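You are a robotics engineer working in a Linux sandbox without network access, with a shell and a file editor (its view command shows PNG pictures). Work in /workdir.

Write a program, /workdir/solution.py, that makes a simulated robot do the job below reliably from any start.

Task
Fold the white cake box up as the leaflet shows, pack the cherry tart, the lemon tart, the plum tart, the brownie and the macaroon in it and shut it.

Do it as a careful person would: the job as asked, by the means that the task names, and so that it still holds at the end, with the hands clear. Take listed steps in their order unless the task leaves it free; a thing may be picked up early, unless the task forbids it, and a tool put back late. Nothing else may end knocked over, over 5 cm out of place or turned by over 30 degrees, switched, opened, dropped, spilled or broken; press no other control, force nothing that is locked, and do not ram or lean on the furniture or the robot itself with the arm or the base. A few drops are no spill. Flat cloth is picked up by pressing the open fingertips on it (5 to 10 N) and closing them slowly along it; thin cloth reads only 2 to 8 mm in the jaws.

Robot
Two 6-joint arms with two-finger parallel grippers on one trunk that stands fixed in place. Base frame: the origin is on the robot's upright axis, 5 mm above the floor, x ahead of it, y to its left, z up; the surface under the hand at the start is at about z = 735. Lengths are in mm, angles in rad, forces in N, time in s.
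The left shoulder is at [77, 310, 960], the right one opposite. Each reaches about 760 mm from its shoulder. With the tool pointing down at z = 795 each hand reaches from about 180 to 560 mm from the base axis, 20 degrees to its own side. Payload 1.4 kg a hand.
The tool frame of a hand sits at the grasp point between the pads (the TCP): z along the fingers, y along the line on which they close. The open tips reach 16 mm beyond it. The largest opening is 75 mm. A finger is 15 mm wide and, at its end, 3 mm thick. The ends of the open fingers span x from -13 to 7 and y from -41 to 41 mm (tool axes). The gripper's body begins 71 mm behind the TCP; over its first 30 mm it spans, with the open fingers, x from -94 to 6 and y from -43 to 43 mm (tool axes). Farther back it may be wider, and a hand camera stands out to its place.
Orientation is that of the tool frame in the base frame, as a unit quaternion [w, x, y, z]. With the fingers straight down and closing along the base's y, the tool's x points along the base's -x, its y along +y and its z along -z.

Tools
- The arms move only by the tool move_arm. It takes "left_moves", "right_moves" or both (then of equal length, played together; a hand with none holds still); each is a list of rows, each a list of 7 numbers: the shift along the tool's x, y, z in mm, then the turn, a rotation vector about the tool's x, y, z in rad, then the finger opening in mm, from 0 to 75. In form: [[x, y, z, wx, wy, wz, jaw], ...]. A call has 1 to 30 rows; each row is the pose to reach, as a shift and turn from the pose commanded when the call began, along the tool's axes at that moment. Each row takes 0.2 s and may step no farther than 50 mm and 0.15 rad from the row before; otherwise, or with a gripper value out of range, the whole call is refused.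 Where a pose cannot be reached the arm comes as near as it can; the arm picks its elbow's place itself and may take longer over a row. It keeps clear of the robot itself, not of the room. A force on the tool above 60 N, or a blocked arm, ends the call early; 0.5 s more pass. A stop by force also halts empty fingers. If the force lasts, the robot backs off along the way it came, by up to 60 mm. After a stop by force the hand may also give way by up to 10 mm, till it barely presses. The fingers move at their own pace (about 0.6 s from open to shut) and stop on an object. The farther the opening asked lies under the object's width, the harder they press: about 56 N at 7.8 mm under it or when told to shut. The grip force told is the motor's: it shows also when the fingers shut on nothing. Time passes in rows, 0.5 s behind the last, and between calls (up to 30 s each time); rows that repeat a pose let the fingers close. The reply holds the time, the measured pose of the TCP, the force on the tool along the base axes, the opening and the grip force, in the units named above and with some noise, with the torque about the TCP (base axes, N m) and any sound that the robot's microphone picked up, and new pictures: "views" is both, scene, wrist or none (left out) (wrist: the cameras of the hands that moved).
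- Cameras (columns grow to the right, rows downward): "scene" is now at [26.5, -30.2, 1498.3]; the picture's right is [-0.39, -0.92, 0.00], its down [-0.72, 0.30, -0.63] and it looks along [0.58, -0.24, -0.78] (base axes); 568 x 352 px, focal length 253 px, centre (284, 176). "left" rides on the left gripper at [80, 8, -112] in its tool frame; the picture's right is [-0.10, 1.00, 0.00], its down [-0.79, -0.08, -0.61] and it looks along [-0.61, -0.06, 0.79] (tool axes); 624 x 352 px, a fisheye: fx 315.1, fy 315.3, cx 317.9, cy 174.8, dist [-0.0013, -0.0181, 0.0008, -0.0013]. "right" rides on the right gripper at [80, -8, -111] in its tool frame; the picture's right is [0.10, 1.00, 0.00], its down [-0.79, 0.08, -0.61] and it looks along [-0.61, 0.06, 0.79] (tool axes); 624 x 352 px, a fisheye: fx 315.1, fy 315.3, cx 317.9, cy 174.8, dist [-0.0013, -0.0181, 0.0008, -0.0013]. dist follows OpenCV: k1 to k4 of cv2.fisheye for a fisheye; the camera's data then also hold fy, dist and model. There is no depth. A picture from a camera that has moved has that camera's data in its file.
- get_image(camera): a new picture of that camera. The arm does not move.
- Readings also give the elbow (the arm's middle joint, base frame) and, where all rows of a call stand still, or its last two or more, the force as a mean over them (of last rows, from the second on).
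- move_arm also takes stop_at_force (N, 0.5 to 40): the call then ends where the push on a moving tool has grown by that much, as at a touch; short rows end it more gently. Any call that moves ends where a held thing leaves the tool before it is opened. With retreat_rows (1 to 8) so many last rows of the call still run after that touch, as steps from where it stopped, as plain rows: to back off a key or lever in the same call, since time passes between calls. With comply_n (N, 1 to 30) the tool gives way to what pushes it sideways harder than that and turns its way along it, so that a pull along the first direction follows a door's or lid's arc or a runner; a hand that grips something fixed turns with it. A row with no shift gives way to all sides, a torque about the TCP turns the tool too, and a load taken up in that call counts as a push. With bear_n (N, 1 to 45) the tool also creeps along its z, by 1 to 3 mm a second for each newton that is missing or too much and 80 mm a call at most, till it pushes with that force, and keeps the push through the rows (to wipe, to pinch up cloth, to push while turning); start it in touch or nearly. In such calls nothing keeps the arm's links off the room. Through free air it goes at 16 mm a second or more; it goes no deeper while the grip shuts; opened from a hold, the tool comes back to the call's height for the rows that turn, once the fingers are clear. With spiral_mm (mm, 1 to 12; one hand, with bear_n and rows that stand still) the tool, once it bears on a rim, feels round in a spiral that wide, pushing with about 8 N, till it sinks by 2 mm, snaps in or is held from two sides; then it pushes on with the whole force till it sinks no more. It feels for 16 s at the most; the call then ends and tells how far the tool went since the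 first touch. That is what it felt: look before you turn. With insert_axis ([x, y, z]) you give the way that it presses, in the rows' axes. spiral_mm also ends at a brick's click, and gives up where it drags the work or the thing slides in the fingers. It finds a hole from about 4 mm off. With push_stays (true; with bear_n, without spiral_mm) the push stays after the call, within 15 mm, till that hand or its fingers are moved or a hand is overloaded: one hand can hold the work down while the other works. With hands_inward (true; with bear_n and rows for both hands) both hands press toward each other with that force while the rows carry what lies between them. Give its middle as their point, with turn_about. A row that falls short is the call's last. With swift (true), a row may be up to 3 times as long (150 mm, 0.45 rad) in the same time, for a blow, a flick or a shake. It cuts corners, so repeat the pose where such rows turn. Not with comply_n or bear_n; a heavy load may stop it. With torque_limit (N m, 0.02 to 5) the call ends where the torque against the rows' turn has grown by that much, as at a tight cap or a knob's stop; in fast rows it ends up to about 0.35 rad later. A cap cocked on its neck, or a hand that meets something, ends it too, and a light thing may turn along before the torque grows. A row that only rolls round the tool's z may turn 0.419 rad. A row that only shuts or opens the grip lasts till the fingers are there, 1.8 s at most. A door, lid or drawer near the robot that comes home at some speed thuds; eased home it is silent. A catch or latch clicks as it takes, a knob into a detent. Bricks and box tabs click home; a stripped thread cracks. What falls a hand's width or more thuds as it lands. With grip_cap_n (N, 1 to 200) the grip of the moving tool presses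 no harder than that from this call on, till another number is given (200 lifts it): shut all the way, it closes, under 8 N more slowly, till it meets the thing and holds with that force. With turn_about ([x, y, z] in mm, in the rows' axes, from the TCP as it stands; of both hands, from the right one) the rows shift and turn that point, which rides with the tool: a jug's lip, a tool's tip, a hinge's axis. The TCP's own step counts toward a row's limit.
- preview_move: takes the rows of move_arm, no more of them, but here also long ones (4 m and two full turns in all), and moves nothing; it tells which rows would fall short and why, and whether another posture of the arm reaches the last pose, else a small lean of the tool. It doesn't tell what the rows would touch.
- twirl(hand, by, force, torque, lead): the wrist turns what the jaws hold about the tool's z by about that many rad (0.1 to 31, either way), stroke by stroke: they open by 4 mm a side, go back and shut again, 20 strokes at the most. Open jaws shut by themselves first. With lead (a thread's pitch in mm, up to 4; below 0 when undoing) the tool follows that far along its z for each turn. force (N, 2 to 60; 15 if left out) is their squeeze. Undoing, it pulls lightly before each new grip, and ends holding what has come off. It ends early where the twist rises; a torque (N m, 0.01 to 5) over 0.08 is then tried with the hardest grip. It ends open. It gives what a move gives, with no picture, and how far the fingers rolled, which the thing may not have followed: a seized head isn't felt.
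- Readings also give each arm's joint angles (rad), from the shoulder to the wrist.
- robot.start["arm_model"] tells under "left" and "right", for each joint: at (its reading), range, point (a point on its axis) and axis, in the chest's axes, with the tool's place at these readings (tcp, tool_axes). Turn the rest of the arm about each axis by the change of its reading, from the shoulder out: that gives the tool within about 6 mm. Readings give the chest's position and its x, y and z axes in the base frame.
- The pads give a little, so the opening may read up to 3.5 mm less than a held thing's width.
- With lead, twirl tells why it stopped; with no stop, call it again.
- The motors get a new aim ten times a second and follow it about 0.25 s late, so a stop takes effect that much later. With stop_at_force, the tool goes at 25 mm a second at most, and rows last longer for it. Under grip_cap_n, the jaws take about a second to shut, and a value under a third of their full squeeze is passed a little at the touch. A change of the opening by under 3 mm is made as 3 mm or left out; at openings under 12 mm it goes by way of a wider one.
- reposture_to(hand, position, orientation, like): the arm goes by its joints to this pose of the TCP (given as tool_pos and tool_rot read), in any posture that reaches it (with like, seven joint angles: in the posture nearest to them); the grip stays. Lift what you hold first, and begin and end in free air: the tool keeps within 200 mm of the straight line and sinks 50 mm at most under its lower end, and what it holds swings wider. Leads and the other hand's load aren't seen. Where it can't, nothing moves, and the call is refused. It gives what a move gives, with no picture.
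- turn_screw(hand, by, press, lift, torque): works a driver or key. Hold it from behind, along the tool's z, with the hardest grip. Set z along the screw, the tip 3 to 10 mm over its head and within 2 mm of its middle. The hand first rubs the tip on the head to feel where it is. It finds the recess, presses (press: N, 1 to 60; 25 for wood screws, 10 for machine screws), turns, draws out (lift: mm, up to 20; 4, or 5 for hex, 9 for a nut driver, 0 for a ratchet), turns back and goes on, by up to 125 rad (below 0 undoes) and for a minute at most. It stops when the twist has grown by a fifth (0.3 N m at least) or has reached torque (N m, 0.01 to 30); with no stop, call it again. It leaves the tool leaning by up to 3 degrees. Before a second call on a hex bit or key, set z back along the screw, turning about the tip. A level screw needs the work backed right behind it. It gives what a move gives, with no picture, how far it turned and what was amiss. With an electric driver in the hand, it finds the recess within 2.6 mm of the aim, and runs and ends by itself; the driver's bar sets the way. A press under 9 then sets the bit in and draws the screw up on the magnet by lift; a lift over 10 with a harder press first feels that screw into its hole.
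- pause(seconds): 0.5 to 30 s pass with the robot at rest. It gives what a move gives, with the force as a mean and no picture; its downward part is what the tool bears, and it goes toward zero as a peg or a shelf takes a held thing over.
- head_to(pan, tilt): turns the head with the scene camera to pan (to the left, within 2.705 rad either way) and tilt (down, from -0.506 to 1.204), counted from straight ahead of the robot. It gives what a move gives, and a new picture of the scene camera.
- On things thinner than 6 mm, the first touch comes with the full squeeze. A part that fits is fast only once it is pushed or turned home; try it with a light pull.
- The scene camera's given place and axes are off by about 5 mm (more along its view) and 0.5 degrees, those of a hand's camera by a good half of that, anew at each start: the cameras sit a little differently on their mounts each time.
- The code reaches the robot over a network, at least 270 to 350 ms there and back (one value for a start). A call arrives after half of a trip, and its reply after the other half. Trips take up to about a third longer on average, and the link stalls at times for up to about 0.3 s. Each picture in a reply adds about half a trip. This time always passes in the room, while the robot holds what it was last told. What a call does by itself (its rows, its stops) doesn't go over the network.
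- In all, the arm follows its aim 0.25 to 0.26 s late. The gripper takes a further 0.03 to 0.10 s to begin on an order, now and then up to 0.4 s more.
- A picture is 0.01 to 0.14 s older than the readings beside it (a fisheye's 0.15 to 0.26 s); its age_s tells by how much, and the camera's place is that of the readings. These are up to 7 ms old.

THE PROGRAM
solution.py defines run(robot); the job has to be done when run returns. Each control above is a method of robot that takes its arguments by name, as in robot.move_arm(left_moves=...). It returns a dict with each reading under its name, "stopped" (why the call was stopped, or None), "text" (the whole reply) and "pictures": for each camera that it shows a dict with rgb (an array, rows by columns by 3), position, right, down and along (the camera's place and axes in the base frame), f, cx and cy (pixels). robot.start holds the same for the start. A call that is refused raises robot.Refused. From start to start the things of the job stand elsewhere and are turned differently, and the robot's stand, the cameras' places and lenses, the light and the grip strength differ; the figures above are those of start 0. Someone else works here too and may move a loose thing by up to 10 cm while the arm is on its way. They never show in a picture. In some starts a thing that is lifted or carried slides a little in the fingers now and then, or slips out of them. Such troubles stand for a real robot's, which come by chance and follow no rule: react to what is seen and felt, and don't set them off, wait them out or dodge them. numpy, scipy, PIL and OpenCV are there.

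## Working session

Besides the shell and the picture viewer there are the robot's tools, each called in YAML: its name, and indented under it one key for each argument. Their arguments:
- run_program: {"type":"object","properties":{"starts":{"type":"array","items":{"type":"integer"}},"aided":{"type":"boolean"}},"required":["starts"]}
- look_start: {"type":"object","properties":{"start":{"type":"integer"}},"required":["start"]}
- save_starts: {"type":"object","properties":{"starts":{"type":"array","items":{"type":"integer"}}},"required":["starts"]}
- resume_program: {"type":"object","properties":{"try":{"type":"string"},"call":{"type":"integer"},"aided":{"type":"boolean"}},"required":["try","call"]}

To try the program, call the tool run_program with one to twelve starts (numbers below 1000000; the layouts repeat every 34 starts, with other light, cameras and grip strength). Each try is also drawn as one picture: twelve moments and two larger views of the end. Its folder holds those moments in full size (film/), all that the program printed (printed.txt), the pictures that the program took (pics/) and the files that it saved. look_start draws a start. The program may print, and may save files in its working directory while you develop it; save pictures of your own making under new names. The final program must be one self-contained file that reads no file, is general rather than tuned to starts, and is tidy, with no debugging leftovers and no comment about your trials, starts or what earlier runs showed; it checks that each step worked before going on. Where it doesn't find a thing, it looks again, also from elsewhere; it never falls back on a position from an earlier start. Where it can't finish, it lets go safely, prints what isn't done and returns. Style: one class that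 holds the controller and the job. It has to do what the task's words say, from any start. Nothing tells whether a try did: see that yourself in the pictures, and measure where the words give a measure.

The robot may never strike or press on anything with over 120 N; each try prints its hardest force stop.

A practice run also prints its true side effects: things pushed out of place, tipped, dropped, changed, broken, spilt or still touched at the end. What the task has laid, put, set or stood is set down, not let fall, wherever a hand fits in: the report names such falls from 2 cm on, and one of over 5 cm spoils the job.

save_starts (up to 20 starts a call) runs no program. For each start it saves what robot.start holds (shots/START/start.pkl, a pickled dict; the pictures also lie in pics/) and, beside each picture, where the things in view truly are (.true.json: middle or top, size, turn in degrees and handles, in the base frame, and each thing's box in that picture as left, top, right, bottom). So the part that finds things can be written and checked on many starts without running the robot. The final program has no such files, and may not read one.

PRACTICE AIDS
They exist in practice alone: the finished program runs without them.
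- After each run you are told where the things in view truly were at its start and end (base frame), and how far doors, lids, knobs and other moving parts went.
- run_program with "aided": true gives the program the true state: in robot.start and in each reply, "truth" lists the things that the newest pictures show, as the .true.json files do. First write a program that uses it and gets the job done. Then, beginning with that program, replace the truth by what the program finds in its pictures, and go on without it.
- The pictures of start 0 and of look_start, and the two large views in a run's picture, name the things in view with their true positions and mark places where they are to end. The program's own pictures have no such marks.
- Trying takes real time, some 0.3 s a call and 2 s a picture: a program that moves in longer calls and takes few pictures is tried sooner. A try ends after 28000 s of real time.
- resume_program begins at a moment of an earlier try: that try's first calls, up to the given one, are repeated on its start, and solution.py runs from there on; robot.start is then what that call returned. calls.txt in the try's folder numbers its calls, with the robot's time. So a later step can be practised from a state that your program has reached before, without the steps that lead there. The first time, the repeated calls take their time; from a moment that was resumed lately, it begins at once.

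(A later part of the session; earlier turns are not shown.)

```bash
cd /workdir/dev; python3 - <<'E'
from ed import sub
sub('p4_fold.py','''            self.move(**{hand: roll}, speed=45, hold=3, grip=40); rep(self,'left','front',*WATCH)
''','''            try:
                self.move(**{hand: roll}, speed=45, hold=3, grip=40); rep(self,'left','front',*WATCH)
            except Trouble:  # The jolt of the wall snapping over can halt the arms.
                self.move(**{hand: roll[-1:], holder.hand: ways[-1:]}, speed=45, hold=3); rep(self,'left','front',*WATCH)
''')
sub('p4_fold.py','at(0, 75, 5)._replace(speed=100), at(0, 75, -1)._replace(speed=30), at(0, 75, press=PRESS),','at(0, 75, 11)._replace(speed=100), at(0, 75, -1)._replace(speed=30), at(0, 75, press=PRESS),')
sub('fake.py',' and not s.folding'," and sys._getframe(0) and any(f.name in('pack','take') for f in __import__('traceback').extract_stack())")
E
head -3 fake.py | cut -c1-100; grep -n "speed=100" p4_fold.py p7_shut.py | cut -c1-190; grep -H "BOARD" ../runs/1[3-7][0-9]_start*/notes.txt | sed -E 's/...runs.//; s/.notes.txt//' | cut -c1-80; ./nt.sh 169_135 0 16 | cut -c1-150; ./nt.sh 168_135 0 22 | cut -c1-150; grep -n "CHERRY" -A8 ../runs/169_start135/notes.txt | cut -c1-170 | head -40
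```

```text
"""kinematic stand-in for the robot, to catch slips in the code before a real try"""
import sys,pickle,copy; sys.path.insert(0,'/workdir'); sys.path.insert(0,'/workdir/dev')
import numpy as np, json, os
p4_fold.py:140:        self.move(**{hand: [above, at(HEEL, 75, 10), at(HEEL, 75, 2)._replace(speed=30), pressing(HEEL)]}, speed=100)
p4_fold.py:155:        ways = [above._replace(speed=100), at(0, 75, 11)._replace(speed=100), at(0, 75, -1)._replace(speed=30), at(0, 75, press=PRESS),
p4_fold.py:235:        self.move(**{hold.hand: [at(65), at(6), at(-1)._replace(speed=30), at(0, press)]}, speed=100, hold=1)
133_start34: 12 BOARD [720.3  79.8] -> [683.7  91.5]
134_start34: 12 BOARD [720.9  80.1] -> [679.5  91.7]
134_start67: 15 BOARD [661.1 114.7] -> [623.4 118.5]
134_start75: 15 BOARD [678.4  43. ] -> [642.   48.8]
135_start34: 12 BOARD [720.6  80. ] -> [678.7  91.9]
135_start67: 15 BOARD [661.2 114.5] -> [622.7 117.4]
135_start75: 12 BOARD [677.5  43. ] -> [636.9  37.6]
136_start67: 15 BOARD [660.9 114.7] -> [624.6 118.6]
137_start67: 15 BOARD [661.3 114.5] -> [624.3 118. ]
147_start67: 15 BOARD [660.8 114.6] -> [628.1 117.5]
148_start101: 15 BOARD [655.8 121. ] -> [620.5 122.6]
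148_start102: 11 BOARD [718.3  87.3] -> [673.1  95.6]
148_start109: 12 BOARD [681.8  42.6] -> [658.3  44.4]
168_start136: 11 BOARD [715.9  83.3] -> [672.6  93.1]
169_start135: 15 BOARD [658.4 119.1] -> [646.1 120.1]
169_start143: 12 BOARD [677.5  43. ] -> [648.8  44.6]
 3 tips right True [0.5 -0.4 -1.8]
 3 see 0.98 moved [7.3 3.3 0.1] 
 7 tips left True [0.1 -2.2 4.2]
 7 see 0.95 moved [-4. 0.5 0.5] 
 15 BOARD [658.4 119.1] -> [646.1 120.1]
 15 FOLD ONE SIDE UP (sideR r+1/0/12) room 25 cpu 0
 3 tips right True [0.7 -0.5 -1.7]
 3 see 0.98 moved [7.2 2.9 0.1] 
 7 tips left True [0.2 -2.1 4. ]
 7 see 0.96 moved [-4.1 0.6 0.5] 
 12 !! stopped in row 18 (right hand): the force on the tool passed its limit at 6 draw
 12 FAIL a move ended early (stopped in row 18 (right hand): the force on the tool passed its limit at 60 N (the readin ['draw_board:2357', 'draw_boar
 19 FOLD ONE SIDE UP (sideR r+1/0/12) room 25 cpu 0
191:315 PACK THE CHERRY TART (left (726 102 755 -45 59 0 10) (477 -138 738 -30 48 0 10)) room 4 cpu 1
192-317   see 0.69   ERR box[ 8.6  4.5 -3.5] 0.8 t0
193-319    cherry tart at [721. 117.] err [-2. 18. -7.  0.] tilt 0
194-320 FAIL the cherry tart is not where it was ['pack:2063', 'take:2047', 'find_near:2380', 'find_near:1919']
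195-324   see 0.69   ERR box[ 8.7  4.3 -3.5] 0.9 t0
196-325   see 0.77   ERR box[ 8.6  5.4 -3.5] 0.5 t0
197-325 SLIDE [427.6 -98.6 184.6] -> [ 430. -100.  185.]
198:325 PACK THE CHERRY TART (left (721 117 744 -45 59 0 10) (479 -136 738 -30 48 0 10)) room 1 cpu 31
199-327   see 0.68   ERR box[ 8.7  4.7 -3.4] 0.6 t0
200-329    cherry tart at [729. 111.] err [  6.  12. -12.   0.] tilt 0
201-330    cherry tart at [718. 124.] err [-5. 25. -8.  0.] tilt 0
202-331 FAIL the cherry tart is not where it was ['pack:2063', 'take:2047', 'find_near:2380', 'find_near:1919']
203-335   see 0.69   ERR box[ 8.8  4.6 -3.4] 0.7 t0
204-336   see 0.86   ERR box[ 7.9  5.3 -3.5] 0.7 t0
205-337   see 0.83   ERR box[ 7.3  5.1 -3.5] 0.8 t0
206-338   see 0.81 moved [ 3.2 -0.4 -0.6]  ERR box[ 6.5  4.7 -3.5] 1.2 t0
--
208:338 PACK THE CHERRY TART (left (718 124 743 -30 52 0 10) (505 -137 738 -30 48 0 10)) room 1 cpu 11
209-340   see 0.64   ERR box[ 8.1  5.4 -3.5] 1.3 t0
210-342    cherry tart at [729. 110.] err [  6.  11. -12.   0.] tilt 0
211-343    cherry tart at [723. 118.] err [ 0. 19. -7.  0.] tilt 0
212-346 FAIL the jaws did not close on the cherry tart ['pack:2063', 'take:2042', 'close_on:2368', 'close_on:2027']
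213-350   see 0.64   ERR box[ 8.1  5.5 -3.5] 1.3 t0
214-351   see 0.80   ERR box[ 8.5  5.8 -3.5] 1.1 t0
215-351 SLIDE [456.5 -98.2 184.1] -> [ 430. -100.  185.]
216-351   grip (sideR r+1/0/0 0) 13 of 13
--
219:355 PACK THE CHERRY TART (left (723 118 744 -45 59 0 10) (479 -139 738 -30 48 0 10)) room 1 cpu 33
220-357   see 0.71   ERR box[ 8.5  5.4 -3.5] 1.1 t0
221-359    cherry tart at [733. 110.] err [ 3. 15. -9.  0.] tilt 0
222-360    cherry tart at [730. 115.] err [-0. 20. -7.  0.] tilt 0
223-365 FAIL the jaws did not close on the cherry tart ['pack:2063', 'take:2042', 'close_on:2368', 'close_on:2027']
224-368 END t 1585 cpu 271
```

```bash
cd /workdir/dev; python3 - <<'E'
from ed import sub
sub('p5_plan.py','''    def draw(self, spots, shift, points):''','''    def draw(self, spots, shift, points, press=12.):''')
sub('p5_plan.py','''            R, force = self.downward(hand, spot, lean=lean), -12 * UP
''','''            R, force, pull = self.downward(hand, spot, lean=lean), -press * UP, press / 3 * unit(shift)
''')
sub('p5_plan.py','''            return [at(60 * UP), at(5 * UP), at(-UP)._replace(speed=30), at(0, force), at(0, force + 4 * unit(shift)),
                    at(shift, force + 4 * unit(shift)), at(shift, force), at(shift + 3 * UP), at(shift + 70 * UP)]''','''            return [at(60 * UP), at(15 * UP), at(-UP)._replace(speed=30), at(0, force), at(0, force + pull),
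                    at(shift, force + pull), at(shift, force), at(shift + 3 * UP), at(shift + 70 * UP)]''')
sub('p5_plan.py','''        far = any(min(np.linalg.norm((place[:3] - SHOULDER[hand])[:2]) for hand in HANDS) > FAR for place in self.loose.values())
        if far and sample(depth(self.board), cells(self.box_points() - NUDGE)[None]).max() < -8:
            spots = np.insert(GRID[depth(self.board) > 18][::2], 2, self.x[2] + BOARD, 1)
            spots = spots[np.argsort(np.abs(spots[:, 1] - spots[:, 1].mean()) + spots[:, 0] / 2)[:60]]
            pastries = [self.pastry_points(*item) for item in self.loose.items()]
            self.draw(lambda: spots, NUDGE, np.vstack([self.scenery['standing'], *pastries]))
            self.park(*HANDS)
            self.take_stock(self.views(self.call('get_image', camera='scene')['pictures'])[0])
''','''        first, shift = dict(self.loose), NUDGE
        far = any(min(np.linalg.norm((place[:3] - SHOULDER[hand])[:2]) for hand in HANDS) > FAR for place in first.values())
        for press in (12, 25, 25) if far else ():
            if shift[0] > NUDGE[0] / 3 or sample(depth(self.board), cells(self.box_points() - shift)[None]).max() > -8:
                break
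            spots = np.insert(GRID[depth(self.board) > 18][::2], 2, self.x[2] + BOARD, 1)
            spots = spots[np.argsort(np.abs(spots[:, 1] - spots[:, 1].mean()) + spots[:, 0] / 2)[:60]]
            pastries = [self.pastry_points(*item) for item in self.loose.items()]
            self.draw(spots.copy, shift, np.vstack([self.scenery['standing'], *pastries]), press)
            self.park(*HANDS)
            self.take_stock(self.views(self.call('get_image', camera='scene')['pictures'])[0])
            moved = [place[0] - first[kind][0] for kind, place in self.loose.items() if kind in first]
            shift = NUDGE - [np.median(moved or NUDGE[0]), 0, 0]
''')
E
cat > e_x.py <<'E'
def exp(s):
    s.survey(); d=s.draw
    def draw(spots,shift,points,press):
        s.say('@ draw',shift,press,s.truth['cooling board']['centre'],s.truth['cooling board']['yaw'],{k[0]:v[:2].round() for k,v in s.loose.items()}); return d(spots,shift,points,press)
    s.draw=draw; s.draw_board(); s.say('@',s.truth['cooling board']['centre'],s.truth['cooling board']['yaw'],{k[0]:v[:2].round() for k,v in s.loose.items()})
E
./mk.sh dev/e_x.py; sed -n '/def take_stock/,$p' p3_survey.py
```

```text
    def take_stock(self, view):
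        """Maps the table and finds the pastries; the map is made anew once a hand has seen how high the table is."""
        self.map_table(view)
        self.calibrate('right')
        self.map_table(view)
        self.learn_white(view)
        self.find_pastries(view)
        with suppress(Trouble):
            self.calibrate('left')
```

run_program:
  starts: [135,109]
  aided: true

```text
start 135: the program ran to its end; ended at 95 s after 20 calls; force stops 0; side effects: none; picture: runs/174_start135/film.png
truly, at the start (base frame, mm): white cake box middle [479.0, -208.0, 740.0], turned 158.0 degrees; cherry tart middle [729.0, 100.0, 761.0], turned 14.0 degrees; white cake box inside top [479.0, -209.0, 742.0], turned 158.0 degrees; lemon tart middle [651.0, 82.0, 761.0], turned 51.0 degrees; plum tart middle [573.0, 64.0, 761.0], turned 88.0 degrees; brownie middle [677.0, 164.0, 763.0], turned 22.0 degrees; macaroon middle [589.0, 144.0, 763.0], turned 14.0 degrees; white cake box right side middle [371.0, -163.0, 740.0], turned to 0.0 degrees (shut 90.0, open 0.0); white cake box right back ear middle [331.0, -262.0, 740.0], turned to 0.0 degrees (shut 90.0, open 0.0); white cake box right front ear middle [413.0, -63.0, 740.0], turned to 0.0 degrees (shut 90.0, open 0.0); white cake box back wall middle [438.0, -307.0, 740.0], turned to -0.0 degrees (shut 90.0, open 0.0); white cake box right lid wing middle [299.0, -363.0, 740.0], turned to 0.0 degrees (shut 90.0, open 0.0); white cake box front wall middle [520.0, -109.0, 740.0], turned to -0.0 degrees (shut 90.0, open 0.0); white cake box wall top middle [529.0, -87.0, 740.0], turned to -0.0 degrees (shut 90.0, open 0.0); white cake box inner wall middle [538.0, -65.0, 740.0],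 turned to 0.0 degrees (shut 90.0, open 0.0); cooling board middle [642.0, 118.0, 745.0], turned 104.0 degrees
truly, at the end (base frame, mm): white cake box middle [479.0, -208.0, 740.0], turned 158.0 degrees; cherry tart middle [690.0, 102.0, 761.0], turned 13.0 degrees; white cake box inside top [479.0, -209.0, 742.0], turned 158.0 degrees; lemon tart middle [613.0, 85.0, 761.0], turned 50.0 degrees; plum tart middle [535.0, 68.0, 761.0], turned 87.0 degrees; brownie middle [640.0, 167.0, 763.0], turned 21.0 degrees; macaroon middle [553.0, 148.0, 763.0], turned 13.0 degrees; white cake box lid flap middle [362.0, -492.0, 740.0], turned to 0.0 degrees (shut 90.0, open 0.0); white cake box right lid wing middle [299.0, -363.0, 740.0], turned to 0.0 degrees (shut 90.0, open 0.0); white cake box lid middle [399.0, -401.0, 740.0], turned to 0.0 degrees (shut 90.0, open 0.0); white cake box right back ear middle [331.0, -262.0, 740.0], turned to 0.0 degrees (shut 90.0, open 0.0); white cake box left lid wing middle [498.0, -445.0, 740.0], turned to 0.0 degrees (shut 90.0, open 0.0); white cake box back wall middle [438.0, -307.0, 740.0], turned to -0.0 degrees (shut 90.0, open 0.0); white cake box left back ear middle [547.0, -351.0, 740.0], turned to 0.0 degrees (shut 90.0, open 0.0); white cake box right side middle [371.0, -163.0, 740.0], turned to 0.0 degrees (shut 90.0, open 0.0)
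truly, parts that move: white cake box right side turns from 90 (shut) to 0 (open) degrees: 0 at the start, 0 to 0 on the way, 0 at the end; white cake box right back ear turns from 90 (shut) to 0 (open) degrees: 0 at the start, 0 to 0 on the way, 0 at the end; white cake box right front ear turns from 90 (shut) to 0 (open) degrees: 0 at the start, 0 to 0 on the way, 0 at the end; white cake box back wall turns from 90 (shut) to 0 (open) degrees: -0 at the start, -0 to -0 on the way, -0 at the end; white cake box right lid wing turns from 90 (shut) to 0 (open) degrees: 0 at the start, 0 to 0 on the way, 0 at the end; white cake box front wall turns from 90 (shut) to 0 (open) degrees: -0 at the start, -0 to -0 on the way, -0 at the end; white cake box wall top turns from 90 (shut) to 0 (open) degrees: -0 at the start, -0 to -0 on the way, -0 at the end; white cake box inner wall turns from 90 (shut) to 0 (open) degrees: 0 at the start, 0 to 0 on the way, 0 at the end

start 109: the program ran to its end; ended at 114 s after 24 calls; force stops 0; side effects: none; picture: runs/174_start109/film.png
truly, at the start (base frame, mm): white cake box middle [479.0, -308.0, 739.0], turned 160.0 degrees; cherry tart middle [716.0, 109.0, 760.0], turned 78.0 degrees; white cake box inside top [478.0, -309.0, 740.0], turned 160.0 degrees; lemon tart middle [697.0, 31.0, 760.0], turned 115.0 degrees; plum tart middle [679.0, -47.0, 760.0], turned 152.0 degrees; brownie middle [635.0, 91.0, 761.0], turned 86.0 degrees; macaroon middle [615.0, 3.0, 762.0], turned 78.0 degrees; white cake box right front ear middle [407.0, -165.0, 739.0], turned to 0.0 degrees (shut 90.0, open 0.0); white cake box right side middle [369.0, -267.0, 739.0], turned to 0.0 degrees (shut 90.0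, open 0.0); white cake box right back ear middle [332.0, -367.0, 739.0], turned to 0.0 degrees (shut 90.0, open 0.0); white cake box front wall middle [516.0, -207.0, 739.0], turned to -0.0 degrees (shut 90.0, open 0.0); white cake box wall top middle [524.0, -185.0, 739.0], turned to -0.0 degrees (shut 90.0, open 0.0); white cake box inner wall middle [533.0, -163.0, 739.0], turned to 0.0 degrees (shut 90.0, open 0.0); white cake box back wall middle [441.0, -408.0, 739.0], turned to -0.0 degrees (shut 90.0, open 0.0); white cake box right lid wing middle [304.0, -469.0, 739.0], turned to 0.0 degrees (shut 90.0, open 0.0); white cake box left front ear middle [626.0, -247.0, 739.0], turned to 0.0 degrees (shut 90.0, open 0.0)
truly, at the end (base frame, mm): white cake box middle [479.0, -308.0, 739.0], turned 160.0 degrees; cherry tart middle [702.0, 107.0, 760.0], turned 76.0 degrees; white cake box inside top [478.0, -309.0, 740.0], turned 160.0 degrees; lemon tart middle [680.0, 30.0, 760.0], turned 113.0 degrees; plum tart middle [660.0, -47.0, 760.0], turned 150.0 degrees; brownie middle [620.0, 92.0, 761.0], turned 84.0 degrees; macaroon middle [597.0, 5.0, 762.0], turned 76.0 degrees; white cake box right lid wing middle [304.0, -469.0, 739.0], turned to 0.0 degrees (shut 90.0, open 0.0); white cake box right back ear middle [332.0, -367.0, 739.0], turned to 0.0 degrees (shut 90.0, open 0.0); white cake box lid middle [405.0, -504.0, 739.0], turned to 0.0 degrees (shut 90.0, open 0.0); white cake box lid flap middle [371.0, -595.0, 739.0], turned to 0.0 degrees (shut 90.0, open 0.0); white cake box back wall middle [441.0, -408.0, 739.0], turned to -0.0 degrees (shut 90.0, open 0.0); white cake box right side middle [369.0, -267.0, 739.0], turned to 0.0 degrees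 (shut 90.0, open 0.0); white cake box left lid wing middle [505.0, -544.0, 739.0], turned to 0.0 degrees (shut 90.0, open 0.0); white cake box left back ear middle [551.0, -449.0, 739.0], turned to 0.0 degrees (shut 90.0, open 0.0); white cake box right front ear middle [407.0, -165.0, 739.0], turned to 0.0 degrees (shut 90.0, open 0.0)
truly, parts that move: white cake box right front ear turns from 90 (shut) to 0 (open) degrees: 0 at the start, 0 to 0 on the way, 0 at the end; white cake box right side turns from 90 (shut) to 0 (open) degrees: 0 at the start, 0 to 0 on the way, 0 at the end; white cake box right back ear turns from 90 (shut) to 0 (open) degrees: 0 at the start, 0 to 0 on the way, 0 at the end; white cake box front wall turns from 90 (shut) to 0 (open) degrees: -0 at the start, -0 to -0 on the way, -0 at the end; white cake box wall top turns from 90 (shut) to 0 (open) degrees: -0 at the start, -0 to -0 on the way, -0 at the end; white cake box inner wall turns from 90 (shut) to 0 (open) degrees: 0 at the start, 0 to 0 on the way, 0 at the end; white cake box back wall turns from 90 (shut) to 0 (open) degrees: -0 at the start, -0 to -0 on the way, -0 at the end; white cake box right lid wing turns from 90 (shut) to 0 (open) degrees: 0 at the start, 0 to 0 on the way, 0 at the end
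```

```bash
cd /workdir; grep -h "@\|!!\|EXC" runs/174_*/notes.txt | sed 's/array//g' | cut -c1-220
```

```text
  8 @ draw [-36.   0.   0.] 12 [661.0, 39.0, 743.0] 168.0 {'c': ([729., 112.]), 'l': ([709.,  34.]), 'p': ([692., -44.]), 'b': ([646.,  94.]), 'm': ([630.,   7.])}
 12 @ draw [-13.5   0.    0. ] 25 [643.0, 39.0, 743.0] 166.0 {'c': ([708., 110.]), 'l': ([686.,  34.]), 'p': ([667., -43.]), 'b': ([632.,  96.]), 'm': ([606.,   9.])}
 18 @ draw [-13.5   0.    0. ] 25 [643.0, 39.0, 743.0] 166.0 {'c': ([708., 110.]), 'l': ([686.,  33.]), 'p': ([667., -42.]), 'b': ([626.,  95.]), 'm': ([606.,   9.])}
 24 @ [643.0, 39.0, 743.0] 166.0 {'c': ([708., 110.]), 'l': ([686.,  33.]), 'p': ([667., -45.]), 'b': ([630.,  96.]), 'm': ([606.,   9.])}
  8 @ draw [-36.   0.   0.] 12 [642.0, 118.0, 745.0] 104.0 {'c': ([738., 102.]), 'l': ([659.,  83.]), 'p': ([582.,  64.]), 'b': ([682., 166.]), 'm': ([600., 146.])}
 15 @ draw [-23.8   0.    0. ] 25 [636.0, 118.0, 745.0] 103.0 {'c': ([726., 102.]), 'l': ([649.,  85.]), 'p': ([570.,  66.]), 'b': ([673., 168.]), 'm': ([588., 149.])}
 20 @ [599.0, 122.0, 745.0] 103.0 {'c': ([692., 106.]), 'l': ([614.,  87.]), 'p': ([538.,  70.]), 'b': ([638., 168.]), 'm': ([556., 150.])}
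```

```bash
cd /workdir/dev; python3 - <<'E'
from ed import sub
sub('p5_plan.py','if shift[0] > NUDGE[0] / 3 or','if shift[0] > NUDGE[0] / 5 or')
sub('p5_plan.py','shift = NUDGE - [np.median','shift = .72 * NUDGE - [np.median')
sub('p5_plan.py','''        """Draws the board a little nearer if a pastry on it lies at the very end of both arms' reach."""''','''        """Draws the board a little nearer if a pastry lies at the very end of both arms' reach; harder if the fingertip slides."""''')
sub('fake.py',' and sys._getframe(0)','')
E
./mk.sh; cat exp.py; cat fk.sh; W=300 timeout 300 ./fk.sh 5 | tail -5; sed -n '/def raise_ways/,$p' p4_fold.py | head -90; ./nt.sh 169_140 212 240 | cut -c1-150
```

```text
def exp(s): s.work()
#!/bin/bash
# compact fake runs, two at a time
cd /workdir; export OMP_NUM_THREADS=1 OPENBLAS_NUM_THREADS=1
printf '%s\n' "$@" | xargs -P2 -I{} sh -c 'python3 dev/fake.py {} > /tmp/fk_{}.txt 2>&1'
for n in "$@"; do echo "== $n: $(grep -E 'SLIDE|BOARD|EXC|FAIL|END|Error|DRAG' /tmp/fk_$n.txt | sed 's/  */ /g' | tr '\n' ';' | cut -c1-${W:-420})"; done
== 5:  0 EXC TypeError("'<' not supported between instances of 'NoneType' and 'int'") ['work:2292', 'survey:2392', 'survey:1031', 'move:480', 'call:2331', 'call:401', 'move_arm:42']; 0 END t 0 cpu 0;
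    def raise_ways(self, wing, stance):
        """A hand takes the lid by a wing, swings it up about the back crease, lets it back to where it rests and leaves."""
        def at(angle, lift=0., jaw=0., height=11.):
            frame = self.swung('back', max(0., angle - self.angle('back'))) @ self.crease(wing)
            return self.fingertip(frame, stance, (0, height), 0, jaw, (0, lift))

        swing = finer([(0, 0), (12, 7), (28, 7), (56, 4), (85, 4), (85, 4), (60, 2), (35, 0)], 3)
        return [at(0, 0, 40, 62), at(0, 0, 40), *[at(0)] * 8], [at(*point) for point in swing], [*[at(35, 0, 36)] * 4, at(35, 0, 36, 70)]

    def raise_stances(self):
        """A hold on the floor for the left hand, and a wing with a stance at it for the right one."""
        points, chosen = self.obstacles(box=False), {}

        def room(option):
            take, swing, leave = self.raise_ways(*option)
            least = self.room('right', [take[0], *swing[::6], leave[-1]], points)
            if least > 0:
                aside = -30 * np.sign(PANELS[option[0]][1][0])
                holds = [Hold('left', aside, v, heading, pitch) for v in (40, 25) for pitch in (30, 38) for heading in (-90, -75, -60, -120)]
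                own, chosen[option] = self.roomiest(holds, lambda hold: self.hold_room(hold, points, swing[12]))
                least = min(least, own)
            return least

        options = [(wing, Stance('right', -side, along * side, -backward))
                   for backward, along in product((33, 24), (9, 30)) for wing, side in (('wingR', 1), ('wingL', -1))]
        least, option = self.roomiest(options, room)
        return least, (chosen.get(option), option)

    def raise_back(self, choice):
        hold, option = choice
        self.park('right')
        self.hold_down(hold)
        self.hover('right', lambda: self.raise_ways(*option)[0][0])
        take, swing, leave = self.raise_ways(*option)
        self.move(right=take + swing, speed=60, grip=30)
        reply = self.move(right=leave, speed=80, hold=2, grip=200, views='both')
        self.loosen(back=(35, 8))
        self.see(reply, 'back')
        if self.angle('back') + self.angle('lid') < 27:
            raise Trouble('the back wall did not come up')
        self.park('right')
        self.lift_off('left')
216 see 0.71 
219 see 0.66 back=11 ERR back 11/30
219 FAIL the back wall did not come up ['raise_back:1613']
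225 see 0.81 back=30 
226 see 0.87 back=29 
226 FOLD THE BACK WALL UP ((left -30 25 -90 38 75) (wingR r-1/9/-33)) room 18 cpu 1
234 see 0.73 back=32 
238 SLIDE [457.9 -145.3 200.8] -> [430. -50. 193.]
238 grip (sideR r+1/0/0 0) 13 of 13
```

```bash
cd /workdir/dev; sed -i 's/s.cap\[h\]<2 and/(s.cap[h] or 9)<2 and/' fake.py; ./mk.sh; W=300 timeout 300 ./fk.sh 5 | tail -5
```

```text
== 5:  54 SLIDE [ 430.9 -169.6 199.4] -> [ 415. -150. 185.];207 SLIDE [ 415. -150. 185.] -> [ 415. -175. 201.];224 SLIDE [ 415. -175. 201.] -> [415. -75. 185.];307 END t 997 cpu 65;
```

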